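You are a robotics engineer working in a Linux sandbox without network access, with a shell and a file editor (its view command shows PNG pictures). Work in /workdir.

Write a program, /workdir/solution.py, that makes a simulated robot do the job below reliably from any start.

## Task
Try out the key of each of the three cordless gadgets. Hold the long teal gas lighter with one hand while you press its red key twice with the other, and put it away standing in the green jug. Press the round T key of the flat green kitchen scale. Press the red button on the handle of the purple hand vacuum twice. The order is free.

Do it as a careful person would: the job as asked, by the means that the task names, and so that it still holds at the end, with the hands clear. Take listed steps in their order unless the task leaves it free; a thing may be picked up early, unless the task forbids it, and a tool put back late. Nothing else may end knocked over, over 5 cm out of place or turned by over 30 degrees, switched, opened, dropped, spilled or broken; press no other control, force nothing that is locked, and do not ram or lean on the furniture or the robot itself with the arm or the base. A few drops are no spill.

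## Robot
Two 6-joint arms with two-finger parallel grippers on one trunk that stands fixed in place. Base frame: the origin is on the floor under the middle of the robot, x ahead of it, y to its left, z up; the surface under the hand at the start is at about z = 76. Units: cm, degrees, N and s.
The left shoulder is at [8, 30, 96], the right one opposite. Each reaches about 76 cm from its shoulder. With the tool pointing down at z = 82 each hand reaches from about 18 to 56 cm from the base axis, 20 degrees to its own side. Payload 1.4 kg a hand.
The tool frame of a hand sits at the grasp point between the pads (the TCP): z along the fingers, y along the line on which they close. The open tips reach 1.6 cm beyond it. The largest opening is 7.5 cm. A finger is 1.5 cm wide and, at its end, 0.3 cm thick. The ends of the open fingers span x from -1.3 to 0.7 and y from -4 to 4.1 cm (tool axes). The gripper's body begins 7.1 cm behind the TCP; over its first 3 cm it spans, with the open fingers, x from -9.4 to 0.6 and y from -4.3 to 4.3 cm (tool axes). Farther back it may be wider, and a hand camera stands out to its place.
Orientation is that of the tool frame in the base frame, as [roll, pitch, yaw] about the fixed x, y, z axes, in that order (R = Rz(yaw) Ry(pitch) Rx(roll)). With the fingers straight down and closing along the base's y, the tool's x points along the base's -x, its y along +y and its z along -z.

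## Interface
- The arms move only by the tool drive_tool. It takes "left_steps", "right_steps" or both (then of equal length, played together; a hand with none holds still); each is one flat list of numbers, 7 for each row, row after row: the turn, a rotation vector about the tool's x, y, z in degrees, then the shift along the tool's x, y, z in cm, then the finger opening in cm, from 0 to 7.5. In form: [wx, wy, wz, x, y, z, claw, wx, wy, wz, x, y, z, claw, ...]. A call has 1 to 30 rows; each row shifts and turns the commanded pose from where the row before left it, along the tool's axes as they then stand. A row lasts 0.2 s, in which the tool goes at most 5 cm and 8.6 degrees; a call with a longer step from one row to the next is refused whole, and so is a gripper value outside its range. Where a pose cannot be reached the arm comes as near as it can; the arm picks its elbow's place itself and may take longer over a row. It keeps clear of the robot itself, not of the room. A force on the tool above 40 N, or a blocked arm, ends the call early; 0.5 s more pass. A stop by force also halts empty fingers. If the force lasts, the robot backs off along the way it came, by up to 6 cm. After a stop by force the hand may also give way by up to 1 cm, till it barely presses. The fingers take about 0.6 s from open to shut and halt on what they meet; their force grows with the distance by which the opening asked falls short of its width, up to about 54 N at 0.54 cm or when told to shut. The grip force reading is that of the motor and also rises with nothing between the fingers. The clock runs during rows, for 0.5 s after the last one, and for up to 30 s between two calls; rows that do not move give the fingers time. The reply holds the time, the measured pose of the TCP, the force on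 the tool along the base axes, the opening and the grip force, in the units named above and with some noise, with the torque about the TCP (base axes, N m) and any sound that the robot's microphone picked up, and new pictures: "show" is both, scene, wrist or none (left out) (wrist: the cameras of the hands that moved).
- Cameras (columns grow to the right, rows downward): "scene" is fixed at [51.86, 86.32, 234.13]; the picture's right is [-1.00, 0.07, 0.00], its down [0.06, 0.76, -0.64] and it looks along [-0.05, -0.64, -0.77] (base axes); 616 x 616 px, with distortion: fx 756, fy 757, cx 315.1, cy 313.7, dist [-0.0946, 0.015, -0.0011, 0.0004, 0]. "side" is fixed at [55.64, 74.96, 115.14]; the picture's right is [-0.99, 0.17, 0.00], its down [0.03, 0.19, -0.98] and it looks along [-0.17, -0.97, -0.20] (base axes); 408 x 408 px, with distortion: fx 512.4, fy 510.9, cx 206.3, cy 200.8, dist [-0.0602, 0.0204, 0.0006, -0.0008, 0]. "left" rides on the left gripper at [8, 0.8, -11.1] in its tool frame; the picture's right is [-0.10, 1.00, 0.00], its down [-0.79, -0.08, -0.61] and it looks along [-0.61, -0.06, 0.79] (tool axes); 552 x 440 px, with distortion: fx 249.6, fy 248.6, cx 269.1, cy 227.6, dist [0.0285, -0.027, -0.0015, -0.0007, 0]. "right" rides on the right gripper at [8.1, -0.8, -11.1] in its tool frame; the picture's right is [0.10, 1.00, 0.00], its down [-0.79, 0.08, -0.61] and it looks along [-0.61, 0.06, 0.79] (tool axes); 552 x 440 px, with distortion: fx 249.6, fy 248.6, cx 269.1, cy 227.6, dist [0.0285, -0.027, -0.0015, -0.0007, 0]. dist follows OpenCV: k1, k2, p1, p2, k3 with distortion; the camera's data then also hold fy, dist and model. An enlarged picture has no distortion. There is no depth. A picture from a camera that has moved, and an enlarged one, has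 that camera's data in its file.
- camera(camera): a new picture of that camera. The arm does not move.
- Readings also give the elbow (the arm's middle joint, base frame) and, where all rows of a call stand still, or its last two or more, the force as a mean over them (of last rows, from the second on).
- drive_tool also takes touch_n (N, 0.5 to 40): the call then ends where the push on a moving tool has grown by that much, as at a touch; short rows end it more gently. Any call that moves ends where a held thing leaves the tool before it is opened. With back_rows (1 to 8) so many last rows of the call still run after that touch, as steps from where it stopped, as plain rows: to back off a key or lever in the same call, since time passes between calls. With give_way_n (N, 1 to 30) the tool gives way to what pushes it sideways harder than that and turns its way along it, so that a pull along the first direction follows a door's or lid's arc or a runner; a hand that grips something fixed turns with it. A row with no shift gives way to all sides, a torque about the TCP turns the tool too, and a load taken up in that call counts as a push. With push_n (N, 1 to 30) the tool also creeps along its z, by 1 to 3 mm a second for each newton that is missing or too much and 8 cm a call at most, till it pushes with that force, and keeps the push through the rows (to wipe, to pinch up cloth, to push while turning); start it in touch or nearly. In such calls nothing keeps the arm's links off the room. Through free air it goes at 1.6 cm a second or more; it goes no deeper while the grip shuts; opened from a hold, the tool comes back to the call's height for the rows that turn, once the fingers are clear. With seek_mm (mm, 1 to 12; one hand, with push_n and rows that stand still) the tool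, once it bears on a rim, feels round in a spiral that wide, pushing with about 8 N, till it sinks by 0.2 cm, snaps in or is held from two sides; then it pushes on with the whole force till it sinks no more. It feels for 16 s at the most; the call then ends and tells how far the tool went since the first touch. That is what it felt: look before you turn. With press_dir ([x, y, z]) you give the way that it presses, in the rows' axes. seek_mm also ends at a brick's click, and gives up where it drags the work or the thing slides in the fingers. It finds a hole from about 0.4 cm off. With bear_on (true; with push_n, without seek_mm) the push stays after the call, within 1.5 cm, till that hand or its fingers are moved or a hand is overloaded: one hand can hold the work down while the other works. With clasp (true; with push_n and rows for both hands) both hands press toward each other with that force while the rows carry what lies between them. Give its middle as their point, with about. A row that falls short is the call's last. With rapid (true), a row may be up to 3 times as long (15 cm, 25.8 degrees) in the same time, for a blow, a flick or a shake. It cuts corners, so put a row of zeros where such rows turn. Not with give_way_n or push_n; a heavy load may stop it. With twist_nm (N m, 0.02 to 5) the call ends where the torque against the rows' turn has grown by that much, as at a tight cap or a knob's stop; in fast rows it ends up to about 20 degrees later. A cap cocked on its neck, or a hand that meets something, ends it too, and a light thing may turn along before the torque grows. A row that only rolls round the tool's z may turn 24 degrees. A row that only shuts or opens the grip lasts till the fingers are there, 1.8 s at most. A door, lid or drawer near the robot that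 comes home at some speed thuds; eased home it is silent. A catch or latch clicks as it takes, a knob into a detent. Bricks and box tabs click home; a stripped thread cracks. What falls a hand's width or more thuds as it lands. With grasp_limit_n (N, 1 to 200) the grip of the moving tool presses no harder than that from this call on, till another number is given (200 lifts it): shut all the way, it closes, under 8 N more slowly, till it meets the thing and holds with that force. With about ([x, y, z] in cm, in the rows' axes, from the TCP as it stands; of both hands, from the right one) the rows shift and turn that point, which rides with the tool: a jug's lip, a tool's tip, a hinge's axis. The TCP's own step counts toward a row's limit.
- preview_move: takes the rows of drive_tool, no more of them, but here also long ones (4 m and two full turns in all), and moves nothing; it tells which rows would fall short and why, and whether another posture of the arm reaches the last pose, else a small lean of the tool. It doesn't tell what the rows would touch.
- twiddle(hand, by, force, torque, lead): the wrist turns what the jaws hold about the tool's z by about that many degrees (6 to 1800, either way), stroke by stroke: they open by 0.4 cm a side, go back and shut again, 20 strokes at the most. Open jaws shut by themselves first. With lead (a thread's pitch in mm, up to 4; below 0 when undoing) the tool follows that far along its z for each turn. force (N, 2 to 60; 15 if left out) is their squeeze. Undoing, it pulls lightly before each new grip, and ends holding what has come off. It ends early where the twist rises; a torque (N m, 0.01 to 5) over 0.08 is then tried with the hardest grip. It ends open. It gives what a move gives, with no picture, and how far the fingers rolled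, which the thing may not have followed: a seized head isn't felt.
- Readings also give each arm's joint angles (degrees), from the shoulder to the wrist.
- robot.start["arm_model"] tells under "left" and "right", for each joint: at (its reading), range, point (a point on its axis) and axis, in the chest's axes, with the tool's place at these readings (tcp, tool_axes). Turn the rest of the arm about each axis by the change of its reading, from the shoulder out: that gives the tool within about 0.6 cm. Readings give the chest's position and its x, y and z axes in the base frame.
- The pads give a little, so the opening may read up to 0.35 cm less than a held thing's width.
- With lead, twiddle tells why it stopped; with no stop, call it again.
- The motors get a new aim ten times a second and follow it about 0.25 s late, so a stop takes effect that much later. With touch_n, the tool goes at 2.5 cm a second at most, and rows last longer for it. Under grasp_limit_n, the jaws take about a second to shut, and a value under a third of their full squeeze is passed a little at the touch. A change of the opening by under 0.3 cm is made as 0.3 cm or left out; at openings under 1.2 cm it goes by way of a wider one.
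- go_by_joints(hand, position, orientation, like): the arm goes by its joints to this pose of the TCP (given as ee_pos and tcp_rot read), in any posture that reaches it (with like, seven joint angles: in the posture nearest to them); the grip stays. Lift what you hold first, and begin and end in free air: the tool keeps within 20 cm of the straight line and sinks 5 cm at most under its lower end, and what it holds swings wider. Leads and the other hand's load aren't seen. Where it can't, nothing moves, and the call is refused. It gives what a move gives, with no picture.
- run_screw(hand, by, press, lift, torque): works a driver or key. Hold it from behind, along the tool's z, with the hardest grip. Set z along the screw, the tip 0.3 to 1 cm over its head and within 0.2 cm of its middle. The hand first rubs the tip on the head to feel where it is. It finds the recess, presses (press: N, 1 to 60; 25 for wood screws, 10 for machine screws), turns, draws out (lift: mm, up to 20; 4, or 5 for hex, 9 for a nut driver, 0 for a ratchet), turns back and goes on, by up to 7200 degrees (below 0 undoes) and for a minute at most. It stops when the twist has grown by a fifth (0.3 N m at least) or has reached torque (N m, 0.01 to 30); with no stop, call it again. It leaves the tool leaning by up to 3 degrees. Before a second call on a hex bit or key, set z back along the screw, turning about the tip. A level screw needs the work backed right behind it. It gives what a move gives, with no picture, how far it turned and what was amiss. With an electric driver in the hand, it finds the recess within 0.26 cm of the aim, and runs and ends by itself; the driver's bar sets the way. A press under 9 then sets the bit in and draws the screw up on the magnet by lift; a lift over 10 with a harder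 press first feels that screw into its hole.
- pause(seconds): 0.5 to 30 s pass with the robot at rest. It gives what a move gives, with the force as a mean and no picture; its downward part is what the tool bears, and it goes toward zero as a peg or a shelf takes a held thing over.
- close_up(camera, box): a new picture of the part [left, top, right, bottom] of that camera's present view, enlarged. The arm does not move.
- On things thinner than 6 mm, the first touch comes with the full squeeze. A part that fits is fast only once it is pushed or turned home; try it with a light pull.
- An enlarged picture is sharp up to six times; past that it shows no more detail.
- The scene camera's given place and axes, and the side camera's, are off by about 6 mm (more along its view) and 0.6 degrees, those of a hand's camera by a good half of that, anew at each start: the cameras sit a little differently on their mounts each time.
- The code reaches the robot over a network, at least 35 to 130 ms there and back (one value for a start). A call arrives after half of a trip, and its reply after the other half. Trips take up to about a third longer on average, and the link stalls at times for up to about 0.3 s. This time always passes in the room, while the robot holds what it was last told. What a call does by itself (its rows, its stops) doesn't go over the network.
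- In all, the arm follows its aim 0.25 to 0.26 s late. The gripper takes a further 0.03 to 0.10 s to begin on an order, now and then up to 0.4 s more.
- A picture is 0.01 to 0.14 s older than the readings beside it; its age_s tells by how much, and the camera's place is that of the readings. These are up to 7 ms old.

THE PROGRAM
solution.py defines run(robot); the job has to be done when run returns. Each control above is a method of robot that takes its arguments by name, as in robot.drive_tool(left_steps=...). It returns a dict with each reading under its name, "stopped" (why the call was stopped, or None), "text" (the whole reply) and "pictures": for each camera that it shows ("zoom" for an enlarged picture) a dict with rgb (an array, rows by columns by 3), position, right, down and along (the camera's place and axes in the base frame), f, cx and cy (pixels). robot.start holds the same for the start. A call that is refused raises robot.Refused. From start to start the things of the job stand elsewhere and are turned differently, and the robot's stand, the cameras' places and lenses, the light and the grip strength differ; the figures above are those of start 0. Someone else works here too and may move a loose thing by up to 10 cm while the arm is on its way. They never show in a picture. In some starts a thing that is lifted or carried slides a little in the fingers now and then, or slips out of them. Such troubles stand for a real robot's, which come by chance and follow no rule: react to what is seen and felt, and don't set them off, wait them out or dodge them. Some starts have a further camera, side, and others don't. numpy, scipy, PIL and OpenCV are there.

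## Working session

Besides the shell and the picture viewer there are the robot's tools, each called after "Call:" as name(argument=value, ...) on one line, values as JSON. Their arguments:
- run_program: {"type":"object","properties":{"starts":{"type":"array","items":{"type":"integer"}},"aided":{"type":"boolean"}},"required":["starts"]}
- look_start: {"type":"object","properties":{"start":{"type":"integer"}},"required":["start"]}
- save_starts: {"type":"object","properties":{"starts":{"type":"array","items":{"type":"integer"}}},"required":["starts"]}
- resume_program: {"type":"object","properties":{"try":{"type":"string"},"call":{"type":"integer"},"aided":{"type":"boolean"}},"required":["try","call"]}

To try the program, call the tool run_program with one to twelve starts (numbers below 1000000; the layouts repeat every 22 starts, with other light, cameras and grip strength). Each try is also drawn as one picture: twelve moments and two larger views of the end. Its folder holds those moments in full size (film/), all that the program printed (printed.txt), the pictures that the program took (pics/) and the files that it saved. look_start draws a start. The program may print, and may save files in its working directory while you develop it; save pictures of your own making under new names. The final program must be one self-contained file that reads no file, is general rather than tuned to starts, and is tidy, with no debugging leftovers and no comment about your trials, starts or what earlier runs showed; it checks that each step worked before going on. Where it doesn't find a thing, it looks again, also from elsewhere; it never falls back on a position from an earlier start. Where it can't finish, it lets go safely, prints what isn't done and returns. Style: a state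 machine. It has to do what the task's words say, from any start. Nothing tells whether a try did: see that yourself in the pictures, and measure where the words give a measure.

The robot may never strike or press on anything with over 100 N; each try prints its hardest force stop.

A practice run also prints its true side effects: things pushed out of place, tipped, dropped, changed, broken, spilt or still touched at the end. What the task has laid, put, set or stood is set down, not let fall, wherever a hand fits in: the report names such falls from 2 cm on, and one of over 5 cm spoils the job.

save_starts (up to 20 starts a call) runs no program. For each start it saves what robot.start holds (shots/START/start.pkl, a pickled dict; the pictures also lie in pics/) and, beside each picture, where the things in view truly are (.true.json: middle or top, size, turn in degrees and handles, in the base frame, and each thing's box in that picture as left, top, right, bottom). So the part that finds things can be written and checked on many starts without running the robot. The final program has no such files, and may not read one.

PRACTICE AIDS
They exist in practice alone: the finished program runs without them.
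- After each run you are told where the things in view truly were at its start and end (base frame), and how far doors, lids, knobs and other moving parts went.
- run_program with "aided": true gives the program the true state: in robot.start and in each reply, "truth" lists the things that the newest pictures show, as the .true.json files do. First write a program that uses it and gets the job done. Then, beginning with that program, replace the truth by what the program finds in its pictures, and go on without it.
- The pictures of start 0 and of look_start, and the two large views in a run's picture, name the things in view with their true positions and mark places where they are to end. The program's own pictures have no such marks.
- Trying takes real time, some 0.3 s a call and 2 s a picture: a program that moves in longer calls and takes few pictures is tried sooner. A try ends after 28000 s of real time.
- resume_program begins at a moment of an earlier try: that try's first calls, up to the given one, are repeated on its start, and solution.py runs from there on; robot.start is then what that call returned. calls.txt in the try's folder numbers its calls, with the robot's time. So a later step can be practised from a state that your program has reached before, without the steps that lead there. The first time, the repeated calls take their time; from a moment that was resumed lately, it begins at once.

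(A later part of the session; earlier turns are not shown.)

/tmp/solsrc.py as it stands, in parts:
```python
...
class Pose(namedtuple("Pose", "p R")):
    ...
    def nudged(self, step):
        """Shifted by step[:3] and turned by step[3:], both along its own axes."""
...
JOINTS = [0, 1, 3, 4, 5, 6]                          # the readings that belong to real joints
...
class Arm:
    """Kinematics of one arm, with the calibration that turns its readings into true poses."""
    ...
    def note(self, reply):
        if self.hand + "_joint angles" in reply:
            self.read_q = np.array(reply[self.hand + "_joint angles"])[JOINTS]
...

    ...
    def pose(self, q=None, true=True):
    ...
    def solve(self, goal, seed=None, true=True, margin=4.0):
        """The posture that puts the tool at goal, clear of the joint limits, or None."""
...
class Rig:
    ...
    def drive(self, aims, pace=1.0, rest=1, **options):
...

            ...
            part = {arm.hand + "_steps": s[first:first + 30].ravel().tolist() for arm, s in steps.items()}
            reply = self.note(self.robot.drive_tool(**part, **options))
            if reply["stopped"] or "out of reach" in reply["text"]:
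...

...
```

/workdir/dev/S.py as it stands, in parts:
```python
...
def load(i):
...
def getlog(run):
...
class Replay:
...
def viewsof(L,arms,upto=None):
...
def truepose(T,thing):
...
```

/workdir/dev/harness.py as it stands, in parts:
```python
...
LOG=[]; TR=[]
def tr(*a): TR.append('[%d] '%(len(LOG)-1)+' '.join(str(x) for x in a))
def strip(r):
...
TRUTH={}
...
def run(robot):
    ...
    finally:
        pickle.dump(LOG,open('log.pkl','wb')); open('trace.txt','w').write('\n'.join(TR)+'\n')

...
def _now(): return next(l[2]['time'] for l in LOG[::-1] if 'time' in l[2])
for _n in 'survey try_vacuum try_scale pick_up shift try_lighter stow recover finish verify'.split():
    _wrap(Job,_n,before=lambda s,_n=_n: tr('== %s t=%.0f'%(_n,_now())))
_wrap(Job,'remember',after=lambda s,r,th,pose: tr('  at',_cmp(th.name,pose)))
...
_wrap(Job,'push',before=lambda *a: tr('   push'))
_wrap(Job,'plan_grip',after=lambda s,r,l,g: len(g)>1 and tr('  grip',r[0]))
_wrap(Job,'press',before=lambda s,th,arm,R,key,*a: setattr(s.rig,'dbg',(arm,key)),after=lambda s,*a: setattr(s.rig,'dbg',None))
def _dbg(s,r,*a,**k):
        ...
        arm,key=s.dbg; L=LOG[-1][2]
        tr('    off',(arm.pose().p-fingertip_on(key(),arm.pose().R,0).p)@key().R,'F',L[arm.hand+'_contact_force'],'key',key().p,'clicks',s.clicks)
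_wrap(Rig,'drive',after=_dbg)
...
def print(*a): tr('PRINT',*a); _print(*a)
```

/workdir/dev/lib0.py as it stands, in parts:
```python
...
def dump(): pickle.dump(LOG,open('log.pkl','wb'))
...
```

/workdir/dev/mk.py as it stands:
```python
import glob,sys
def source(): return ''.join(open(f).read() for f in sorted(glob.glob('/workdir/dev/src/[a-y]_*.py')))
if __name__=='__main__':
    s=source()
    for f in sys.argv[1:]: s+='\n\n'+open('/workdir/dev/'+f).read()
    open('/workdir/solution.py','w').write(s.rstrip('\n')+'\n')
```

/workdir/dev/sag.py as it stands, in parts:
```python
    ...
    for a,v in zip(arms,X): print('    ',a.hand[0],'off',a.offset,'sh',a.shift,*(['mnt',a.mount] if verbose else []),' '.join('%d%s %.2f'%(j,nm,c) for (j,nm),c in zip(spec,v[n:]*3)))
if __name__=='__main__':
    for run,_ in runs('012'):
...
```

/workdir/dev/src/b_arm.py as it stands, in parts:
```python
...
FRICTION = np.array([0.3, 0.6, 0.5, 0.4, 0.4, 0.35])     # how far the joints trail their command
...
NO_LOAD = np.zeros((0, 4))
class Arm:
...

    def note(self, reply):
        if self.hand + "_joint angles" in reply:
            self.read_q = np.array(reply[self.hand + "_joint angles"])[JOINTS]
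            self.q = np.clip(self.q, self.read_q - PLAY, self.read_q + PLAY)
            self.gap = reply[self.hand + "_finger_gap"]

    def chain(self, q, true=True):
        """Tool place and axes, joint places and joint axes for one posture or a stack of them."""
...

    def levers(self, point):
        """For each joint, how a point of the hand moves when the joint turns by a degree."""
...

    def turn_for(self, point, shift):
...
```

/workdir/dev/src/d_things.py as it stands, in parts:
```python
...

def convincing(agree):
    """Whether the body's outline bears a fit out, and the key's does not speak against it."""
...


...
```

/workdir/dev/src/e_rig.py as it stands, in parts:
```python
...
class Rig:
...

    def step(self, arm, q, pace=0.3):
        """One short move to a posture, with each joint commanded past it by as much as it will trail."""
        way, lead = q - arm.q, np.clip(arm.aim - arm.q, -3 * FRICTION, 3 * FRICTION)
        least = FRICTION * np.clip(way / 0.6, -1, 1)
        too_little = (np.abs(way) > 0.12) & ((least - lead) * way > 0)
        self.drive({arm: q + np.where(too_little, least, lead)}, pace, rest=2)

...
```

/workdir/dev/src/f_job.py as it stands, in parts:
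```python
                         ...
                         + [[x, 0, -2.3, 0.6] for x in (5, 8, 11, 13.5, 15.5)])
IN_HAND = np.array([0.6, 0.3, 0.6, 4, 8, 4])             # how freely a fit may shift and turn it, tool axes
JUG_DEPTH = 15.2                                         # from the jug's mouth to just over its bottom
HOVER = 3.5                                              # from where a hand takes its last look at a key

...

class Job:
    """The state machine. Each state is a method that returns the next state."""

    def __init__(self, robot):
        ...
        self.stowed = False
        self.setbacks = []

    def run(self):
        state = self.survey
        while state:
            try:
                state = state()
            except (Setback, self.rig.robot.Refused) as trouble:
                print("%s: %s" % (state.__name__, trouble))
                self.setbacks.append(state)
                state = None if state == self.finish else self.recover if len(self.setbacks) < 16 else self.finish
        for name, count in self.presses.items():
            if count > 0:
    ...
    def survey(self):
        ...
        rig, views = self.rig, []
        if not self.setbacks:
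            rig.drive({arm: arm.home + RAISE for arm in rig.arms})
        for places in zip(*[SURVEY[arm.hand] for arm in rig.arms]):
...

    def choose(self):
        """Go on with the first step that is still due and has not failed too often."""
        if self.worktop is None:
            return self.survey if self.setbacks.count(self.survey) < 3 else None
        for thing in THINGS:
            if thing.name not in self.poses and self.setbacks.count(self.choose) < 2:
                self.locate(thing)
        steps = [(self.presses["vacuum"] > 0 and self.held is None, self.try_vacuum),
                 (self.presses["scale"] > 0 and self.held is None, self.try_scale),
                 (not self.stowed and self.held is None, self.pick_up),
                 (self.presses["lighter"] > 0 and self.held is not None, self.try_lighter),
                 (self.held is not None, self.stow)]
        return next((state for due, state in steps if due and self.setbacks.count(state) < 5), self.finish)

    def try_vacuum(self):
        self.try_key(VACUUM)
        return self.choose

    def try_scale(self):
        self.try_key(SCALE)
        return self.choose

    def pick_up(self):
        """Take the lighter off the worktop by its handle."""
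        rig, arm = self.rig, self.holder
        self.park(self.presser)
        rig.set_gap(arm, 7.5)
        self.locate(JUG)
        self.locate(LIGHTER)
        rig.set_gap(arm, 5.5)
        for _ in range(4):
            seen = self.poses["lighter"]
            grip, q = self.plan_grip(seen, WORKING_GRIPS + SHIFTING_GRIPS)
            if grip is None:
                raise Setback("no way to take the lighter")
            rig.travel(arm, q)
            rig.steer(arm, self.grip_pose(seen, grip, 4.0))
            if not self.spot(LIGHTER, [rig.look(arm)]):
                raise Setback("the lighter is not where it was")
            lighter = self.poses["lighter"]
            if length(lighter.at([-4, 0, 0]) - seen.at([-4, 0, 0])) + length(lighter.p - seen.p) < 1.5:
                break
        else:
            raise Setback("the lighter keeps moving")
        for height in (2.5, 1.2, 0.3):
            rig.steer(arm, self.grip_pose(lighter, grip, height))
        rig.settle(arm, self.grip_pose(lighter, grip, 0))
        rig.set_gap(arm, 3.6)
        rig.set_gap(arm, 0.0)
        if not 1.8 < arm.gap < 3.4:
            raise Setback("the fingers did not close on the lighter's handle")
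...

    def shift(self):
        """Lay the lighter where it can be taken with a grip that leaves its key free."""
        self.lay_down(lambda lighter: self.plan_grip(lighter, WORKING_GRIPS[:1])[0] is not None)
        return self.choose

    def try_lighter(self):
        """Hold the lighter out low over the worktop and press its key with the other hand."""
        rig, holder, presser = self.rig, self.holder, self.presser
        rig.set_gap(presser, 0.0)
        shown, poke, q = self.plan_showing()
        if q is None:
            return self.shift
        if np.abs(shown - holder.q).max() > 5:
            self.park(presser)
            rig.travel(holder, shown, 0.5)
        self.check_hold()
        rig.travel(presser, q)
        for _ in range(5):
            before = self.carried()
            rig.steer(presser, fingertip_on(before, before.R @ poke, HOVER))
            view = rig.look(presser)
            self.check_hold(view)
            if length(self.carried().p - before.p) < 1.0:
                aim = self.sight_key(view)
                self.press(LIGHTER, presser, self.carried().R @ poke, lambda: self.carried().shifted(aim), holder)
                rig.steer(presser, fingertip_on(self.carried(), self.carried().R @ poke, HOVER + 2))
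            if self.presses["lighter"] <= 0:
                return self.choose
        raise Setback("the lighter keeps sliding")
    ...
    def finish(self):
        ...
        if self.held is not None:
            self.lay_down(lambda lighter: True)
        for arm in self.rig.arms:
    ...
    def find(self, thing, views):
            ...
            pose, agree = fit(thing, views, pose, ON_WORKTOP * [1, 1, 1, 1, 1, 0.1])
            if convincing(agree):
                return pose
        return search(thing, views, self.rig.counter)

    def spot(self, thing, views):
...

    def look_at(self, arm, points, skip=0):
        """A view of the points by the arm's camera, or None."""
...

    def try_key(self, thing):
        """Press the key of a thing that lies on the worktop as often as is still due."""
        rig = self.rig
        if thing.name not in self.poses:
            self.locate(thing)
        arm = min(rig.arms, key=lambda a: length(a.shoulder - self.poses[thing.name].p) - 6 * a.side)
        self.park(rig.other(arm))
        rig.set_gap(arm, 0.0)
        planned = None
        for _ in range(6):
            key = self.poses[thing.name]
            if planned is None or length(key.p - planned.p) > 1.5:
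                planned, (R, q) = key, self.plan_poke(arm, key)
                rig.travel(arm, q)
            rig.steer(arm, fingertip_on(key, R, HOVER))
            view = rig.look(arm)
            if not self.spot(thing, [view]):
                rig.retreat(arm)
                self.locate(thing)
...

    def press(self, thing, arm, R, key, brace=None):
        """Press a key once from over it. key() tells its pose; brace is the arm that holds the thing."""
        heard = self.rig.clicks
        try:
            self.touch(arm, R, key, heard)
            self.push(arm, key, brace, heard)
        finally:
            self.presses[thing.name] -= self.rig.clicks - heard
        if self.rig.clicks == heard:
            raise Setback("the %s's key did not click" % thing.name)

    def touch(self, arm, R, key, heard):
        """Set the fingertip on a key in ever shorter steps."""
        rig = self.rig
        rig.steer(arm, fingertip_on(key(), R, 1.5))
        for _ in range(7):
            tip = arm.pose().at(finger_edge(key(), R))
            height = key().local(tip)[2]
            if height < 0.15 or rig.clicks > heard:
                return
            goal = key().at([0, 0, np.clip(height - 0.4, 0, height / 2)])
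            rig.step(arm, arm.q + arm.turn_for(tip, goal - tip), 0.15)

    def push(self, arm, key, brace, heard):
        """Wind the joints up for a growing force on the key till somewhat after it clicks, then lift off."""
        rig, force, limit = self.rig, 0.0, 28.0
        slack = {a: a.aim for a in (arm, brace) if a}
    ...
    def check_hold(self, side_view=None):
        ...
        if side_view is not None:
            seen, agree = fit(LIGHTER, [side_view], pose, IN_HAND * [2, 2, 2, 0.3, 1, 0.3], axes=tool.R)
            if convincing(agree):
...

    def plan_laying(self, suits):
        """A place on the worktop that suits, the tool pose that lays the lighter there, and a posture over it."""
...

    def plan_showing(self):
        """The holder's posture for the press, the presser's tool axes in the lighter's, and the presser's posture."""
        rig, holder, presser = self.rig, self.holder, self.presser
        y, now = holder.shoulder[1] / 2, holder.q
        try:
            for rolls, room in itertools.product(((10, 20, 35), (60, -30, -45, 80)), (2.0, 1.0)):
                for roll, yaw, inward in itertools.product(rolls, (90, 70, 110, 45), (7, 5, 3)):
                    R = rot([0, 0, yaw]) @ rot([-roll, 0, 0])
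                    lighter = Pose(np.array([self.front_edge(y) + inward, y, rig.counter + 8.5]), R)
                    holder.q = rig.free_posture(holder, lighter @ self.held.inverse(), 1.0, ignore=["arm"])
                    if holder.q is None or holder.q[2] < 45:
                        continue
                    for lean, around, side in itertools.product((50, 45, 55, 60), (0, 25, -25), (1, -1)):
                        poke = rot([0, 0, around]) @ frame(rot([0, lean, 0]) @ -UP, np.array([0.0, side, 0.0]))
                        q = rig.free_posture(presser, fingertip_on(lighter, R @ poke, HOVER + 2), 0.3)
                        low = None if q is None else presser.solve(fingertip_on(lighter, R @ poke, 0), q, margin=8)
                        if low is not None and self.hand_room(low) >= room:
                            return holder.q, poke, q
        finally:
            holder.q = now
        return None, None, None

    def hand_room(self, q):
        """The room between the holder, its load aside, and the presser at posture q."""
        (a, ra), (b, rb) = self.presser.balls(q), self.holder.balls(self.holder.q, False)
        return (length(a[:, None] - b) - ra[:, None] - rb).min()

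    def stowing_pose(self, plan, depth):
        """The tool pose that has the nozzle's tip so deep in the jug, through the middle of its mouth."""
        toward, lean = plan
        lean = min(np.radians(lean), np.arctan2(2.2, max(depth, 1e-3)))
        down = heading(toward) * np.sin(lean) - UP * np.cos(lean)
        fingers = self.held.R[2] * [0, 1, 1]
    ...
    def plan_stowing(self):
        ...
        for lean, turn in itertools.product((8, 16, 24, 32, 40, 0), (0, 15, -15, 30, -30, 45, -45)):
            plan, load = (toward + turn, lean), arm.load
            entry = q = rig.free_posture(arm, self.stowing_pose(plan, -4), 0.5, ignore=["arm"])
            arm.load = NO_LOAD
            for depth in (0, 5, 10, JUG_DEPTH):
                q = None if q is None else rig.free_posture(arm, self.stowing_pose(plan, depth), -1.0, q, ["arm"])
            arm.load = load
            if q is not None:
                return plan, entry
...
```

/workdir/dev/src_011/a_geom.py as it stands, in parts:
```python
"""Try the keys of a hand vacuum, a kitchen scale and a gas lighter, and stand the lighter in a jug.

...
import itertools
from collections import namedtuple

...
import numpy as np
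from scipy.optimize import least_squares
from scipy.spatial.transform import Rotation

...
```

```bash
cd /workdir/dev; python3 - <<'E'
from S import *
L=pickle.load(open('/workdir/runs/013_start0/log.pkl','rb')); print(repr(L[58][2]['heard']), L[101][2].get('heard'), L[102][2].get('heard'))
L=pickle.load(open('/workdir/runs/014_start0/log.pkl','rb')); h='right'
for dr,dp in ((9,9),(2,2),(1,2),(3,2),(2,3)):
  arm=Arm(L[0][2],h); arm.low[2]=0; P=arm.pose(arm.home,False); o=[]
  for i,(n,k,r,_) in enumerate(L):
    if n=='drive_tool':
        for row in np.reshape(k[h+'_steps'],(-1,7)): P=P.nudged(np.r_[row[3:6].round(dp),row[:3].round(dr)])
        q=np.array(r[h+'_joint angles'])[JOINTS]; o.append(arm.solve(P,q,False,0)-q)
  print(dr,dp,np.mean(o[3:10],0),np.mean(o[21:28],0),np.mean(o[-6:],0))
E
awk '/== pick_up/{p=1} p' ../runs/013_start2/trace.txt | cut -c1-200 | head -14;  awk '/== pick_up/{p=1} p' ../runs/013_start20/trace.txt | cut -c1-200 | head -60; grep -A22 "== stow" ../runs/013_start{0,3,20}/trace.txt -h | cut -c1-190
```

```text
'click' None None
9 9 [ 0.14  0.6  -0.19  0.22  0.03 -0.07] [ 0.22  0.51  0.76 -0.71  0.34  0.17] [ 0.58 -0.73  3.37 -2.29  1.17  0.3 ]
2 2 [ 0.11  0.68 -0.3   0.24 -0.   -0.1 ] [-0.08  0.7  -0.15  0.03 -0.11 -0.15] [-0.06  0.71 -0.46  0.14  0.15  0.05]
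1 2 [ 0.03  0.31  0.27 -0.31 -0.13  0.18] [-0.18 -1.99  5.56 -5.6  -0.38  0.95] [-0.29  2.93 -5.6   4.4  -0.59  1.67]
3 2 [ 0.11  0.68 -0.32  0.27  0.   -0.09] [ 0.    0.75 -0.21  0.03  0.18  0.04] [ 0.12  0.71 -0.35  0.01  0.82 -0.02]
2 3 [ 0.14  0.59 -0.18  0.2   0.03 -0.07] [ 0.13  0.49  0.79 -0.7   0.05 -0.02] [ 0.35 -0.64  3.11 -2.08  0.47  0.31]
[82] == pick_up t=118
[87]     fit jug 1 [[15, 15]]
[87]   at jug [ 49.95 -45.53  92.09] yaw -136 up [-0.  0.  1.] | err [-0.37 -0.34  0.09] true -137.0
[90]     fit lighter 1 [[24, 24], [24, 24]]
[90]   at lighter [ 50.98 -26.98  79.96] yaw 92 up [0. 0. 1.] | err [0.18 0.02 0.16] true (92.0, 0)
[91]   grip Grip(lean=-30, slant=20, side=1, back=-1.5)
[95]     fit lighter 1 [[22, 24], [24, 24]]
[95]   at lighter [ 50.91 -26.9   79.87] yaw 91 up [0.   0.01 1.  ] | err [0.11 0.1  0.07] true (92.0, 0)
[105]     fit lighter 1 [[13, 13], [0, 0]]
[105]   hold [-2.13  0.8  -0.08] [17.28 23.95 -2.36] gap 2.33 lighter [ 50.93 -27.16  84.25] yaw 88 up [-0.05  0.09  0.99] | err [ 0.97 -0.25  0.17] true (91.0, 21)
[105] == shift t=156
[105] PRINT shift: no place to lay the lighter
[105] == recover t=156
[106] == try_lighter t=161
[81] == pick_up t=126
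[86]     fit jug 1 [[16, 16]]
[86]   at jug [ 67.13 -48.08  92.15] yaw 136 up [0. 0. 1.] | err [-0.05 -0.32  0.15] true -87.0
[89]     fit lighter 1 [[24, 24], [24, 24]]
[89]   at lighter [ 53.54 -21.84  79.83] yaw 58 up [0. 0. 1.] | err [0.24 0.16 0.03] true (58.0, 0)
[90]   grip Grip(lean=10, slant=0, side=-1, back=2.5)
[94]     fit lighter 1 [[0, 24], [0, 24]]
[94]   at lighter [ 58.   -29.35  79.86] yaw 63 up [0. 0. 1.] | err [-0.1   0.05  0.06] true (62.0, 0)
[94]   grip Grip(lean=30, slant=10, side=1, back=2.5)
[94] PRINT pick_up: no free way for the right arm
[94] == recover t=152
[96] == pick_up t=155
[100]     fit jug 1 [[10, 15]]
[100]   at jug [ 67.62 -48.43  92.1 ] yaw 145 up [0. 0. 1.] | err [ 0.44 -0.68  0.1 ] true -87.0
[103]     fit lighter 1 [[24, 24], [24, 24]]
[103]   at lighter [ 58.25 -29.42  79.95] yaw 61 up [0. 0. 1.] | err [ 0.15 -0.02  0.15] true (62.0, 0)
[104]   grip Grip(lean=25, slant=10, side=1, back=2.5)
[108]     fit lighter 1 [[24, 24], [24, 24]]
[108]   at lighter [ 58.1  -29.44  79.81] yaw 61 up [ 0. -0.  1.] | err [-0.   -0.04  0.01] true (62.0, 0)
[118]     fit lighter 1 [[12, 12], [24, 24]]
[118]   hold [ 2.8   0.02 -0.08] [  5.79 -22.64   1.9 ] gap 2.35 lighter [ 57.66 -29.2   83.62] yaw 61 up [-0.07 -0.    1.  ] | err [ 0.22 -0.13 -0.28] true (62.0, 9)
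[118] == try_lighter t=188
[122]     fit lighter 1 [[12, 12], [24, 24]]
[122]   hold [ 2.76  0.07 -0.18] [  3.91 -22.92   1.05] gap 2.35 lighter [ 58.58 -15.23  84.36] yaw 90 up [-0.2   0.01  0.98] | err [ 0.09  0.05 -0.23] true (91.0, 16)
[128]     fit lighter 1 [[1, 3], [24, 24]]
[128]     fit lighter 1 [[0, 1], [24, 24]]
[128]     fit lighter 1 [[2, 2], [24, 24]]
[128]     fit lighter 1 [[0, 0], [24, 24]]
[128]     fit lighter 1 [[3, 5], [24, 24]]
[128] PRINT try_lighter: the held lighter is not plain to see
[128] == recover t=202
[130] == try_lighter t=206
[133]     fit lighter 1 [[12, 12], [24, 24]]
[133]   hold [ 2.79  0.05 -0.2 ] [  2.72 -24.17   0.27] gap 2.33 lighter [ 58.58 -15.12  84.42] yaw 91 up [-0.22  0.03  0.98] | err [ 0.08  0.06 -0.16] true (91.0, 16)
[139]     fit lighter 1 [[2, 2], [24, 24]]
[139]     fit lighter 1 [[1, 1], [24, 24]]
[139]     fit lighter 1 [[4, 4], [24, 24]]
[139]     fit lighter 1 [[0, 2], [24, 24]]
[139]     fit lighter 1 [[1, 7], [24, 24]]
[139] PRINT try_lighter: the held lighter is not plain to see
[139] == recover t=214
[140] == try_lighter t=215
[143]     fit lighter 1 [[2, 2], [24, 24]]
[143]     fit lighter 1 [[1, 1], [24, 24]]
[143]     fit lighter 1 [[4, 4], [24, 24]]
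[143]     fit lighter 1 [[0, 2], [24, 24]]
[143]     fit lighter 1 [[2, 7], [24, 24]]
[143] PRINT try_lighter: the held lighter is not plain to see
[143] == recover t=218
[144] == try_lighter t=220
[147]     fit lighter 1 [[2, 2], [24, 24]]
[147]     fit lighter 1 [[1, 1], [24, 24]]
[147]     fit lighter 1 [[4, 4], [24, 24]]
[147]     fit lighter 1 [[0, 2], [24, 24]]
[147]     fit lighter 1 [[2, 7], [24, 24]]
[147] PRINT try_lighter: the held lighter is not plain to see
[147] == recover t=222
[148] == try_lighter t=224
[151]     fit lighter 1 [[2, 2], [24, 24]]
[151]     fit lighter 1 [[1, 1], [24, 24]]
[183] == stow t=300
[191]     fit jug 1 [[20, 20]]
[194]     fit lighter 1 [[12, 12], [24, 24]]
[194]     fit lighter 1 [[19, 19], [24, 24]]
[194]     fit lighter 1 [[12, 12], [24, 24]]
[194]   hold [ 2.89 -0.02  0.1 ] [ -0.58 -30.    -0.32] gap 2.34 lighter [ 58.64 -50.72 111.03] yaw -11 up [-0.91  0.38 -0.18] | err [ 0.5  -0.08  0.2 ] true (-9.0, 100)
[198]     fit jug 1 [[20, 20]]
[201]     fit lighter 1 [[12, 12], [24, 24]]
[201]     fit lighter 1 [[19, 19], [24, 24]]
[201]     fit lighter 1 [[12, 12], [24, 24]]
[201]   hold [2.87 0.01 0.05] [ -0.93 -29.96  -0.15] gap 2.34 lighter [ 58.35 -51.05 110.1 ] yaw -23 up [-0.92  0.37 -0.12] | err [ 0.41 -0.11  0.14] true (-23.0, 96)
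[209]     fit jug 1 [[17, 19]]
[212]     fit lighter 1 [[12, 12], [24, 24]]
[212]     fit lighter 1 [[18, 18], [24, 24]]
[212]     fit lighter 1 [[12, 12], [24, 24]]
[212]   hold [2.79 0.01 0.23] [ -0.71 -28.98  -0.12] gap 2.34 lighter [ 60.32 -51.53  96.7 ] yaw -23 up [-0.92  0.37 -0.11] | err [ 0.59 -0.18  0.14] true (-22.0, 97)
[221] == verify t=360
[224] == finish t=366
[226] PRINT Not done: the lighter's key still needs 2 press(es).
--
[135] == stow t=216
[143]     fit jug 1 [[18, 19]]
[146]     fit lighter 1 [[12, 12], [24, 24]]
[146]     fit lighter 1 [[12, 19], [24, 24]]
[146]     fit lighter 1 [[12, 12], [24, 24]]
[146]   hold [ 3.1  -0.02  0.63] [ -0.81 -33.93  -0.56] gap 2.32 lighter [ 48.32 -50.05 110.77] yaw -16 up [-0.9   0.4  -0.18] | err [0.48 0.18 0.23] true (-12.0, 99)
[150]     fit jug 1 [[19, 19]]
[153]     fit lighter 1 [[12, 12], [24, 24]]
[153]     fit lighter 1 [[12, 18], [24, 24]]
[153]     fit lighter 1 [[12, 12], [24, 24]]
[153]   hold [ 3.11 -0.02  0.62] [ -0.89 -33.7   -0.54] gap 2.32 lighter [ 48.1  -50.31 110.14] yaw -25 up [-0.91  0.39 -0.12] | err [0.46 0.12 0.18] true (-20.0, 96)
[161]     fit jug 1 [[17, 19]]
[164]     fit lighter 1 [[12, 12], [24, 24]]
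[164]     fit lighter 1 [[12, 18], [24, 24]]
[164]     fit lighter 1 [[12, 12], [24, 24]]
[164]   hold [3.03 0.04 0.68] [ -0.56 -32.7   -0.09] gap 2.32 lighter [ 49.97 -50.83  96.82] yaw -21 up [-0.91  0.4  -0.11] | err [0.44 0.01 0.16] true (-18.0, 97)
[173] == verify t=272
[176] == finish t=277
[178] PRINT Not done: the lighter's key still needs 2 press(es).
--
[152] == stow t=228
[160]     fit jug 1 [[16, 16]]
[163]     fit lighter 1 [[12, 12], [24, 24]]
[163]     fit lighter 1 [[19, 23], [24, 24]]
[163]     fit lighter 1 [[12, 12], [24, 24]]
[163]   hold [ 2.58 -0.02 -0.07] [ -0.94 -25.57  -0.66] gap 2.33 lighter [ 62.82 -46.64 111.09] yaw -19 up [-0.95  0.28 -0.14] | err [0.39 0.14 0.15] true (-17.0, 98)
[167]     fit jug 1 [[13, 16]]
[170]     fit lighter 1 [[12, 12], [24, 24]]
[170]     fit lighter 1 [[19, 23], [24, 24]]
[170]     fit lighter 1 [[12, 12], [24, 24]]
[170]   hold [ 2.67  0.   -0.1 ] [ -1.15 -25.6   -0.79] gap 2.33 lighter [ 62.72 -47.03 110.12] yaw -18 up [-0.95  0.28 -0.13] | err [ 0.3  -0.05  0.17] true (-15.0, 97)
[178]     fit jug 1 [[16, 16]]
[181]     fit lighter 1 [[12, 12], [24, 24]]
[181]     fit lighter 1 [[18, 18], [24, 24]]
[181]     fit lighter 1 [[12, 12], [24, 24]]
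[181]   hold [ 2.55  0.05 -0.04] [ -1.59 -25.34  -0.97] gap 2.33 lighter [ 64.65 -47.5   96.62] yaw -18 up [-0.96  0.27 -0.11] | err [ 0.33 -0.12  0.16] true (-14.0, 96)
[190] == verify t=283
[193] == finish t=289
[195] PRINT Not done: the lighter's key still needs 2 press(es).
```

```bash
cd /workdir/dev; cat > ed.py <<'E'
def sub(f,a,b,n=1):
    f='/workdir/dev/src/'+f; s=open(f).read(); assert a in s,(f,a); open(f,'w').write(s.replace(a,b,n))
def meth(f,name,text):
    "replace a method (text '' removes it)"
    import re
    f='/workdir/dev/src/'+f; s=open(f).read(); m=re.search(r'^( *)def %s\(.*?\n(?=\n*(\1def |\1# ---|def |class |[A-Z#])|\n*\Z)'%name,s,re.S|re.M); assert m,name
    open(f,'w').write(s[:m.start()]+(text.strip('\n')+'\n'+s[m.end():] if text else s[m.end():].lstrip('\n')))
E
python3 - <<'E'
from ed import *
sub('a_geom.py','from collections import namedtuple','from collections import Counter, namedtuple')
sub('a_geom.py','from scipy.optimize import least_squares\n','')
meth('e_rig.py','note','''
    def note(self, reply):
        for arm in self.arms:
            arm.note(reply)
        self.clicks += (reply.get("heard") or "").count("click")
        return reply
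''')
meth('e_rig.py','drive','''
    def drive(self, aims, pace=1.0, rest=1):
        """Command the arms along straight lines in joint space. aims maps an arm to one posture or several."""
        ways = {arm: np.vstack([arm.aim, aims[arm]]) for arm in aims}
        swing = max(np.abs(np.diff(way, axis=0)).max() * (len(way) - 1) for way in ways.values())
        for count in itertools.count(1 + int(swing / (8 * pace))):
            rows = {arm: arm.rows(way, count, rest) for arm, way in ways.items()}
            if all(length(r[:, :3]).max() <= 8.4 * pace and length(r[:, 3:6]).max() <= 4.5 * pace
                   for r in rows.values()):
                break
        for first in range(0, count + rest, 30):
            part = {arm.hand + "_steps": r[first:first + 30].ravel().tolist() for arm, r in rows.items()}
            reply = self.note(self.robot.drive_tool(**part))
            if reply["stopped"] or "out of reach" in reply["text"]:
                for arm in ways:
                    arm.aim = arm.read_q
                raise Setback("a move ended early: %s" % (reply["stopped"] or "out of reach"))
        for arm, way in ways.items():
            arm.aim = way[-1]
''')
meth('e_rig.py','set_gap','''
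    def set_gap(self, arm, gap):
        if abs(gap - arm.asked_gap) + abs(gap - arm.gap) > 0.2:
            arm.asked_gap = gap
            self.drive({arm: arm.aim}, rest=3)
''')
meth('e_rig.py','step','''
    def step(self, arm, q, pace=0.3):
        """One short move to a posture."""
        self.drive({arm: arm.aim_for(q)}, pace, rest=2)
''')
sub('b_arm.py','''    def levers(self, point):''','''    def aim_for(self, q):
        """The command that brings the arm to a near posture: each joint past it by as much as it will trail."""
        way, lead = q - self.q, np.clip(self.aim - self.q, -3 * FRICTION, 3 * FRICTION)
        least = FRICTION * np.clip(way / 0.6, -1, 1)
        too_little = (np.abs(way) > 0.12) & ((least - lead) * way > 0)
        return q + np.where(too_little, least, lead)

    def rows(self, way, count, rest):
        """Rows for drive_tool that ease through the postures of way and then stand still."""
        shares = (1 - np.cos(np.linspace(0, np.pi, count + 1))) / 2
        qs = np.array([np.interp(shares, np.linspace(0, 1, len(way)), joint) for joint in way.T]).T
        p, R = self.chain(qs, False)[:2]
        back = np.swapaxes(R[:-1], 1, 2)
        steps = np.c_[rotvec(back @ R[1:]), np.einsum("nij,nj->ni", back, np.diff(p, axis=0))]
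        steps = np.diff(steps.cumsum(0).round(2), axis=0, prepend=0)       # the robot keeps two decimals
        return np.c_[np.vstack([steps, np.zeros((rest, 6))]), np.full(count + rest, self.asked_gap)]

    def levers(self, point):''')
meth('d_things.py','convincing','''
def convincing(agree, part=0):
    """Whether one part's outline bears a fit out, and the other's does not speak against it."""
    return agree[part, 0] >= 10 and agree[:, 0].sum() >= 0.55 * agree[:, 1].sum()
''')
J='f_job.py'
sub(J,"        self.setbacks = []\n","        self.tries = Counter()                           # how often each state was entered\n")
sub(J,'''        while state:
            try:''','''        while state:
            self.tries[state] += 1
            try:''')
sub(J,'''                self.setbacks.append(state)
                state = None if state == self.finish else self.recover if len(self.setbacks) < 16 else self.finish
''','''                state = None if state == self.finish else self.recover if self.tries[self.recover] < 25 else self.finish
''')
sub(J,"        if not self.setbacks:\n","        if self.tries[self.survey] == 1:\n")
meth(J,'choose','''
    def choose(self):
        """Go on with the first step that is still due and has not been tried too often."""
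        if self.worktop is None:
            return self.survey if self.tries[self.survey] < 3 else None
        holding = self.held is not None
        steps = [(self.seek, 2, len(self.poses) < len(THINGS)),
                 (self.try_vacuum, 7, self.presses["vacuum"] > 0 and not holding),
                 (self.try_scale, 6, self.presses["scale"] > 0 and not holding),
                 (self.pick_up, 10, not self.stowed and not holding),
                 (self.try_lighter, 10, self.presses["lighter"] > 0 and holding),
                 (self.stow, 6, holding)]
        return next((state for state, most, due in steps if due and self.tries[state] < most), self.finish)

    def seek(self):
        """Look again for what the survey did not show."""
        for thing in THINGS:
            if thing.name not in self.poses:
                self.locate(thing)
        return self.choose
''')
meth(J,'try_vacuum','''
    def try_vacuum(self):
        self.try_key(VACUUM)
        if self.presses["vacuum"] == -1:
            print("The vacuum's key bounced and clicked once too often, so it gets switched off again.")
            self.presses["vacuum"] = 1
        return self.choose
''')
meth(J,'pick_up','''
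    def pick_up(self):
        """Take the lighter off the worktop by its handle."""
        rig, arm = self.rig, self.holder
        self.park(self.presser)
        rig.set_gap(arm, 7.5)
        self.locate(JUG)
        self.locate(LIGHTER)
        rig.set_gap(arm, 5.5)
        grip, q = self.plan_grip(self.poses["lighter"], WORKING_GRIPS + SHIFTING_GRIPS)
        if grip is None:
            raise Setback("no way to take the lighter")
        rig.travel(arm, q)
        rig.steer(arm, self.grip_pose(self.poses["lighter"], grip, 4.0))
        lighter = self.confirm(LIGHTER, rig.look(arm))
        for height in (2.5, 1.2, 0.3):
            rig.steer(arm, self.grip_pose(lighter, grip, height))
        rig.settle(arm, self.grip_pose(lighter, grip, 0))
        rig.set_gap(arm, 3.6)
        rig.set_gap(arm, 0.0)
        if not 1.8 < arm.gap < 3.4:
            raise Setback("the fingers did not close on the lighter's handle")
        self.hold(between_pads(arm.pose().inverse() @ lighter))
        for height in (2.0, 4.0):
            rig.steer(arm, self.grip_pose(lighter, grip, height))
        self.check_hold()
        return self.choose if grip in WORKING_GRIPS else self.shift
''')
meth(J,'shift','''
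    def shift(self):
        """Lay the lighter where it can be taken with a grip that leaves its key free, or at least a handier one."""
        self.lay_down([WORKING_GRIPS[:1], WORKING_GRIPS[2::3], SHIFTING_GRIPS[:4], []])
        return self.choose
''')
meth(J,'try_lighter','''
    def try_lighter(self):
        """Hold the lighter out low over the worktop and press its key once with the other hand."""
        rig, holder, presser = self.rig, self.holder, self.presser
        rig.set_gap(presser, 0.0)
        shown, poke, q = self.plan_showing()
        if q is None:
            return self.shift
        if shown is not holder.q:
            self.park(presser)
            rig.travel(holder, shown, 0.5)
            self.check_hold()
        rig.travel(presser, q)
        before = self.carried()
        rig.steer(presser, fingertip_on(before, before.R @ poke, HOVER))
        view = rig.look(presser)
        self.check_hold(view)
        if length(self.carried().p - before.p) > 1.2:
            raise Setback("the lighter has slid in the fingers")
        aim, R = self.sight_key(view), self.carried().R @ poke
        self.press(LIGHTER, presser, R, lambda: self.carried().shifted(aim), holder)
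        return self.choose
''')
sub(J,"self.lay_down(lambda lighter: True)","self.lay_down([[]])")
sub(J,'''    def look_at(self''','''    def confirm(self, thing, view):
        """The pose of a thing as a last look shows it, if that is where the hand expects it."""
        expected = body_points(thing, self.poses[thing.name])
        if not self.spot(thing, [view]):
            self.rig.retreat(view.arm)
            self.locate(thing)
            raise Setback("the %s was out of sight" % thing.name)
        if length(body_points(thing, self.poses[thing.name]) - expected).mean() > 1.5:
            raise Setback("the %s is not where it was" % thing.name)
        return self.poses[thing.name]

    def look_at(self''')
meth(J,'try_key','''
    def try_key(self, thing):
        """Press the key of a thing that lies on the worktop once."""
        rig = self.rig
        if thing.name not in self.poses:
            self.locate(thing)
        key = self.poses[thing.name]
        arm = min(rig.arms, key=lambda a: length(a.shoulder - key.p) - 6 * a.side)
        self.park(rig.other(arm))
        rig.set_gap(arm, 0.0)
        R, q = self.plan_poke(arm, key)
        rig.travel(arm, q)
        rig.steer(arm, fingertip_on(key, R, HOVER))
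        view = rig.look(arm)
        self.confirm(thing, view)
        key = self.measure_key(thing, view)
        self.press(thing, arm, R, lambda: key)
''')
meth(J,'press','''
    def press(self, thing, arm, R, key, brace=None):
        """Press a key once from over it. key() tells its pose; brace is the arm that holds the thing."""
        rig, heard = self.rig, self.rig.clicks
        try:
            rig.steer(arm, fingertip_on(key(), R, 1.5))
            for _ in range(3):
                if length(self.tip_offset(arm, key()) - [0, 0, 1]) > 0.3:
                    rig.step(arm, self.tip_over(arm, key(), 1.0), 0.15)
            if rig.clicks == heard:
                self.push(arm, key, brace)
            rig.steer(arm, fingertip_on(key(), R, HOVER + 2))
        finally:
            self.presses[thing.name] -= rig.clicks - heard
        if rig.clicks == heard:
            raise Setback("the %s's key did not click" % thing.name)

    def tip_offset(self, arm, key):
        """Where the fingertip is in the key's axes."""
        return key.local(arm.pose().at(finger_edge(key, arm.pose().R)))

    def tip_over(self, arm, key, height):
        """A near posture that has the fingertip so high over the key's middle."""
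        tip = key.at(self.tip_offset(arm, key))
        return arm.q + arm.turn_for(tip, key.at([0, 0, height]) - tip)
''')
meth(J,'touch','')
meth(J,'push','''
    def push(self, arm, key, brace):
        """Go down on a key and wind the joints up for more and more force till it clicks, then lift off.

        Touch and first push are one stroke: a fingertip that lingers on a light key trembles and clicks it twice.
        """
        rig, heard = self.rig, self.rig.clicks
        slack = {a: a.aim_for(self.tip_over(a, key(), -0.2)) if a is arm else a.aim for a in (arm, brace) if a}
        for force in PRESS_FORCES:
            load = force * key().R[:, 2]
            wound = {a: slack[a] + a.windup(key().p, -load if a is arm else load) for a in slack}
            rig.drive({a: [slack[a], wound[a]] for a in slack} if force == PRESS_FORCES[0] else wound, 0.2)
            offset = self.tip_offset(arm, key())
            if rig.clicks > heard or offset[2] < -2.0 or length(offset[:2]) > 1.2:
                break
        lift = arm.turn_for(key().p, 3.0 * key().R[:, 2])
        rig.drive({a: [slack[a], slack[a] + lift * (a is arm)] for a in slack}, 0.4)
''')
sub(J,"HOVER = 3.5 ","PRESS_FORCES = (7, 11, 15, 19, 23, 28)\nHOVER = 3.5 ")
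sub(J,"np.array([0.6, 0.3, 0.6, 4, 8, 4])  ","np.array([0.6, 0.2, 0.6, 2, 8, 2])  ")
sub(J,'''            if convincing(agree):
                break
        else:
            raise Setback("the held''','''            if convincing(agree) or convincing(agree, 1):
                break
        else:
            raise Setback("the held''')
sub(J,"IN_HAND * [2, 2, 2, 0.3, 1, 0.3]","IN_HAND * [2, 5, 2, 0.5, 1, 0.5]")
sub(J,'''class Job:''','''def between_pads(held):
    """The lighter's pose in tool axes once the pads have centred it and turned two of its faces square."""
    face = max(held.R.T[1:], key=lambda axis: abs(axis[1]))
    R = rot(np.degrees(np.cross(face, [0, np.sign(face[1]), 0]))) @ held.R
    middle = np.array([held.local(np.zeros(3))[0], 0, -2.3])
    return Pose(held.at(middle) * [1, 0, 1] - R @ middle, R)


class Job:''')
meth(J,'plan_laying','''
    def places(self):
        """Poses in which the held lighter could lie along the front of the worktop, the nearest first."""
        now, places = self.carried(), []
        roll, height = min(LIGHTER.rests, key=lambda rest: (self.held.R @ rot([-rest[0], 0, 0]))[2, 2])
        for y in range(-48, -5, 2):
            edge = self.front_edge(y)
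            for inward, yaw in itertools.product((3, 5, 7, 9), range(-110, 120, 15)):
                R = rot([0, 0, yaw]) @ rot([roll, 0, 0])
                lighter = Pose(np.array([edge + inward, y, self.rig.counter + height]), R)
                if min(lighter.at(NOZZLE_TIP)[0], lighter.at([-5, 0, -2.3])[0] - 2) > edge:
                    places.append(lighter)
        return sorted(places, key=lambda p: length(p.p - now.p) + 0.15 * length(rotvec(p.R @ now.R.T)))

    def plan_laying(self, wishes):
        """Where to lay the lighter, and a posture over that place.

        Each wish lists grips, of which one has to be possible there; the first wish that can be met counts.
        """
        rig, arm, reachable = self.rig, self.holder, []
        for lighter in self.places():
            goal = lighter @ self.held.inverse()
            q = rig.free_posture(arm, goal.shifted(0.8 * UP), 0.0)
            q = None if q is None else rig.free_posture(arm, goal.shifted(4 * UP), 1.0, q)
            if q is not None:
                reachable.append((lighter, q))
        for grips, (lighter, q) in itertools.product(wishes, reachable):
            with unloaded(arm):
                suits = not grips or all(self.plan_grip(lighter.shifted(error), grips)[0]
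                                         for error in ([1, 0, 0], [0, -1, 0], [0, 1, 0]))
            if suits and rig.route(arm, q):
                return lighter, q
        raise Setback("no place to lay the lighter")
''')
meth(J,'lay_down','''
    def lay_down(self, wishes):
        rig, arm = self.rig, self.holder
        self.park(self.presser)
        lighter, q = self.plan_laying(wishes)
        goal = lighter @ self.held.inverse()
        rig.travel(arm, q, 0.5)
        self.check_hold()
        goal = goal.shifted(lighter.at([-2.5, 0, -2.3]) - (goal @ self.held).at([-2.5, 0, -2.3]))
        for height in (2.0, 0.8, 0.0):
            rig.steer(arm, goal.shifted(height * UP))
        self.hold(None)
        rig.set_gap(arm, 5.5)
        self.remember(LIGHTER, lighter)
        rig.steer(arm, goal.shifted(4 * UP))
''')
meth(J,'plan_showing','''
    def plan_showing(self):
        """The holder's posture for the press, the presser's tool axes in the lighter's, and the presser's posture."""
        holder, now = self.holder, self.holder.q
        try:
            for holder.q, room in self.showings():
                lighter = self.carried()
                for lean, around, side in itertools.product((50, 45, 55, 60), (0, 25, -25), (1, -1)):
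                    poke = rot([0, 0, around]) @ frame(rot([0, lean, 0]) @ -UP, np.array([0.0, side, 0.0]))
                    over, on = (fingertip_on(lighter, lighter.R @ poke, height) for height in (HOVER + 2, 0))
                    q = self.rig.free_posture(self.presser, over, 0.3)
                    low = None if q is None else self.presser.solve(on, q, margin=8)
                    if low is not None and self.hand_room(low) >= room:
                        return holder.q, poke, q
        finally:
            holder.q = now
        return None, None, None

    def showings(self):
        """Postures that hold the lighter out to the presser, the best first, each with the room to keep."""
        rig, holder = self.rig, self.holder
        if length(self.presser.pose().p - self.carried().p) < 12:
            yield holder.q, 1.0
        y = holder.shoulder[1] / 2
        for rolls, room in itertools.product(((10, 20, 35), (60, -30, -45, 80)), (2.0, 1.0)):
            for roll, yaw, inward in itertools.product(rolls, (90, 70, 110, 45), (7, 5, 3)):
                place = np.array([self.front_edge(y) + inward, y, rig.counter + 8.5])
                lighter = Pose(place, rot([0, 0, yaw]) @ rot([-roll, 0, 0]))
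                q = rig.free_posture(holder, lighter @ self.held.inverse(), 1.0, ignore=["arm"])
                if q is not None and q[2] > 45:
                    yield q, room
''')
sub(J,'''            plan, load = (toward + turn, lean), arm.load
            entry = q = rig.free_posture(arm, self.stowing_pose(plan, -4), 0.5, ignore=["arm"])
            arm.load = NO_LOAD
            for depth in (0, 5, 10, JUG_DEPTH):
                q = None if q is None else rig.free_posture(arm, self.stowing_pose(plan, depth), -1.0, q, ["arm"])
            arm.load = load
''','''            plan = toward + turn, lean
            entry = q = rig.free_posture(arm, self.stowing_pose(plan, -4), 0.5, ignore=["arm"])
            with unloaded(arm):
                for depth in (0, 5, 10, JUG_DEPTH):
                    q = None if q is None else rig.free_posture(arm, self.stowing_pose(plan, depth), -1.0, q, ["arm"])
''')
sub('a_geom.py','from collections import Counter, namedtuple\n','from collections import Counter, namedtuple\nfrom contextlib import contextmanager\n')
s=open('src/b_arm.py').read().rstrip('\n')+'''


@contextmanager
def unloaded(arm):
    """Plan for a while as if the arm held nothing."""
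    load, arm.load = arm.load, NO_LOAD
    yield
    arm.load = load


'''
open('src/b_arm.py','w').write(s)
s=open('harness.py').read()
s=s.replace("""for _n in 'survey try_vacuum""","""SNAP={}
def _snap(s):
    SNAP[len(LOG)-1]=dict(arms=[{k:getattr(a,k) for k in 'offset shift mount q read_q aim gap asked_gap load'.split()} for a in s.rig.arms],counter=s.rig.counter,worktop=s.worktop,poses={k:tuple(v) for k,v in s.poses.items()},held=s.held and tuple(s.held),obstacles=dict(s.rig.obstacles))
for _n in 'seek survey try_vacuum""").replace("tr('== %s t=%.0f'%(_n,_now())))","(_snap(s),tr('== %s t=%.0f'%(_n,_now()))))")
s=s.replace("pickle.dump(LOG,open('log.pkl','wb'));","pickle.dump(LOG,open('log.pkl','wb')); pickle.dump(SNAP,open('snap.pkl','wb'));")
s=s.replace("len(g)>1 and","len(g)>20 and")
s=s.replace("'key',key().p,'clicks',s.clicks)","'clicks',s.clicks,'now',[TRUTH[n]['now'] for n in ('hand vacuum power button','kitchen scale tare button','lighter trigger') if n in TRUTH])")
open('harness.py','w').write(s)
s=open('S.py').read()+'''
def restore(run,i):
    "a Job in the state that the run had at or before call i, and its log"
    L=getlog(run); SN=pickle.load(open(f'/workdir/runs/{run}/snap.pkl','rb')); s=SN[max(k for k in SN if k<=i)]
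    j=Job(Replay(L)); r=j.rig; r.counter=s['counter']; r.obstacles=s['obstacles']; j.worktop=s['worktop']; j.poses={k:Pose(*v) for k,v in s['poses'].items()}; j.held=s['held'] and Pose(*s['held'])
    for a,d in zip(r.arms,s['arms']): a.__dict__.update(d)
    V=viewsof(L,r.arms)
    for a,d in zip(r.arms,s['arms']): a.__dict__.update(d)
    return j,L,V
'''
open('S.py','w').write(s)
E
cat > sim.py <<'E'
"kinematic dry run of the planners on true layouts; start+1000*k = k-th random disturbance"
from S import *
class Fake:
    Refused=KeyError
    def __init__(s,st): s.start=st
def mkjob(n):
    i=n%1000; s,T=load(i); j=Job(Fake(s)); r=j.rig; r.counter=76
    for th in THINGS: j.remember(th,truepose(T,th))
    ex=T['kitchen scale']['centre'][0]-8.5; ys=np.random.RandomState(0).uniform(-60,20,600); edge=lambda y:ex+(y-5)*.087
    j.worktop=np.c_[edge(ys)+np.random.RandomState(1).uniform(0.3,25,600),ys,76+0*ys]
    j.moved=''
    if n>=1000:
        rs=np.random.RandomState(n); th=[LIGHTER,JUG][n//1000%2]; P=j.poses[th.name]
        for _ in range(200):
            Q=Pose(P.p+rs.uniform(4,10)*heading(rs.uniform(0,360)),rot(UP*rs.uniform(-8,8))@P.R)
            B=np.vstack([np.c_[np.linspace(Q.at(a),Q.at(b),6),[x]*6] for a,b,x in th.bulk])
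            gap=min((length(B[:,:3]-a-np.clip((B[:,:3]-a)@(b-a)/((b-a)@(b-a)),0,1)[:,None]*(b-a))-x-B[:,3]).min() for k,c in r.obstacles.items() if k!=th.name for a,b,x in c)
            foot=B[:6]
            if gap>1 and (foot[:,0]-foot[:,3]>edge(foot[:,1])).all() and (B[:,0]+B[:,3]<edge(B[:,1])+33).all() and Q.p[1]>-60: j.remember(th,Q); j.moved='%s%s'%(th.name,(Q.p-P.p)[:2].round()); break
    for a in r.arms: a.q=a.aim=np.r_[0,a.home[1:4],90,0]+RAISE
    return j,T
def dry(i,roll=0):
    j,T=mkjob(i); r=j.rig; o=[j.moved]; t=time.time(); H=j.holder; ok=True
    if roll: P=j.poses['lighter']; R=P.R@rot([roll,0,0]); j.remember(LIGHTER,Pose(np.r_[(P.p-R@[0,0,-2.3])[:2],77.2],R))
    try:
        for th,a in((VACUUM,r.right),(SCALE,r.left)):
            a.asked_gap=0; R,q=j.plan_poke(a,j.poses[th.name]); assert r.route(a,q)
        H.asked_gap=5.5
        for k in range(4):
            g,q=j.plan_grip(j.poses['lighter'],WORKING_GRIPS+SHIFTING_GRIPS); o.append(g and tuple(g)); assert g,'no grip'; assert r.route(H,q),'no route to grip'
            P=j.grip_pose(j.poses['lighter'],g,0); j.hold(between_pads(P.inverse()@j.poses['lighter'])); H.q=q; H.asked_gap=2.4
            if g in WORKING_GRIPS: break
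            l,q=j.plan_laying([WORKING_GRIPS[:1], WORKING_GRIPS[2::3], SHIFTING_GRIPS[:4], []]); o.append('lay%s%.0f'%(l.p[:2].round(),bearing(l.R[:,0]))); j.hold(None); j.remember(LIGHTER,l); H.asked_gap=5.5; H.q=np.r_[0,H.home[1:4],90,0]+RAISE
        else: assert 0,'endless shift'
        sh,poke,q=j.plan_showing(); assert q is not None,'no showing'; assert r.route(H,sh),'no route to show'; H.q=sh; c=j.carried(); o.append('show yaw%.0f nx%.2f poke%s'%(bearing(c.R[:,0]),c.R[0,2],poke[:,2].round(1))); assert r.route(r.left,q),'no route to poke'
        plan,e=j.plan_stowing(); assert r.route(H,e),'no route to entry'; H.q=e; o.append('stow %.0f %d'%(plan[0]-bearing(j.poses['jug'].p-H.shoulder),plan[1]))
        assert r.vantage(r.left,j.poses['jug'].at([[0,0,-8],[0,0,0],[0,0,20]])) is not None,'no watcher'
    except (Setback,AssertionError) as e: o.append(repr(e)); ok=False
    return ok,'%d '%i+' '.join(map(str,o))+' %.0fs'%(time.time()-t)
if __name__=='__main__':
  for i in map(int,sys.argv[1:]) if sys.argv[1:] else range(22): print(dry(i)[1])
E
export OMP_NUM_THREADS=1 OPENBLAS_NUM_THREADS=1; python3 sim.py 0 2 4 6 9 11 14 16 18 20; cat > simr.py <<'E'
from sim import *
from multiprocessing import Pool
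roll=int(sys.argv[3]) if sys.argv[3:] else 0
def f(n): return dry(n,roll)
with Pool(2) as p: R=p.map(f,[k*1000+i for k in range(int(sys.argv[1]),int(sys.argv[2])) for i in range(22)],1)
print(sum(r[0] for r in R),'of',len(R),'shifts',np.bincount([r[1].count('lay[') for r in R]))
for ok,t in R:
    if not ok or t.count('lay[')>1: print(t)
E
time python3 simr.py 1 7
```

```text
0  (20, 10, 1, 2.5) show yaw90 nx-0.17 poke[-0.8  0.  -0.6] stow 0 8 1s
2  (30, 20, -1, 2.5) lay[ 47. -24.]85 (30, 0, 1, 2.5) show yaw90 nx-0.17 poke[-0.8  0.  -0.6] stow 0 8 3s
4  (10, 0, 1, 2.5) lay[ 44. -20.]85 (30, 0, 1, 2.5) show yaw90 nx-0.17 poke[-0.8  0.  -0.6] stow 0 8 3s
6  (10, 0, -1, 2.5) lay[ 50. -26.]100 (30, 0, 1, 2.5) show yaw90 nx-0.17 poke[-0.7 -0.3 -0.6] stow 0 8 3s
9  (0, 0, 1, 2.5) lay[ 46. -22.]-95 (30, 0, 1, 2.5) show yaw90 nx-0.17 poke[-0.7 -0.3 -0.6] stow 0 8 4s
11  (10, 0, 1, 2.5) lay[ 52. -22.]85 (30, 0, 1, 2.5) show yaw90 nx-0.17 poke[-0.7 -0.3 -0.6] stow 0 8 4s
14  (-20, 0, 1, -1.5) lay[ 52. -24.]-80 (30, 0, 1, 2.5) show yaw90 nx-0.17 poke[-0.7 -0.3 -0.6] stow 0 8 4s
16  (0, 10, -1, -1.5) lay[ 47. -22.]85 (30, 0, 1, 2.5) show yaw90 nx-0.17 poke[-0.8  0.  -0.6] stow 0 8 3s
18  (-20, 0, 1, 2.5) lay[ 50. -24.]100 (30, 0, 1, 2.5) show yaw90 nx-0.17 poke[-0.7 -0.3 -0.6] stow 0 8 4s
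20  (10, 0, -1, 2.5) lay[ 53. -22.]70 (30, 0, 1, 2.5) show yaw90 nx-0.17 poke[-0.7 -0.3 -0.6] stow 0 8 4s
124 of 132 shifts [76 56]
2013 lighter[ 8. -2.] None AssertionError('no grip') 0s
2019 lighter[ 6. -5.] None AssertionError('no grip') 0s
4000 lighter[ 4. -7.] None AssertionError('no grip') 0s
4004 lighter[4. 3.] None AssertionError('no grip') 0s
4009 lighter[ 6. -1.] None AssertionError('no grip') 0s
6001 lighter[7. 2.] None AssertionError('no grip') 0s
6004 lighter[5. 5.] None AssertionError('no grip') 0s
6012 lighter[ 9. -3.] None AssertionError('no grip') 0s
real	1m53.654s
user	3m41.377s
sys	0m1.407s
```

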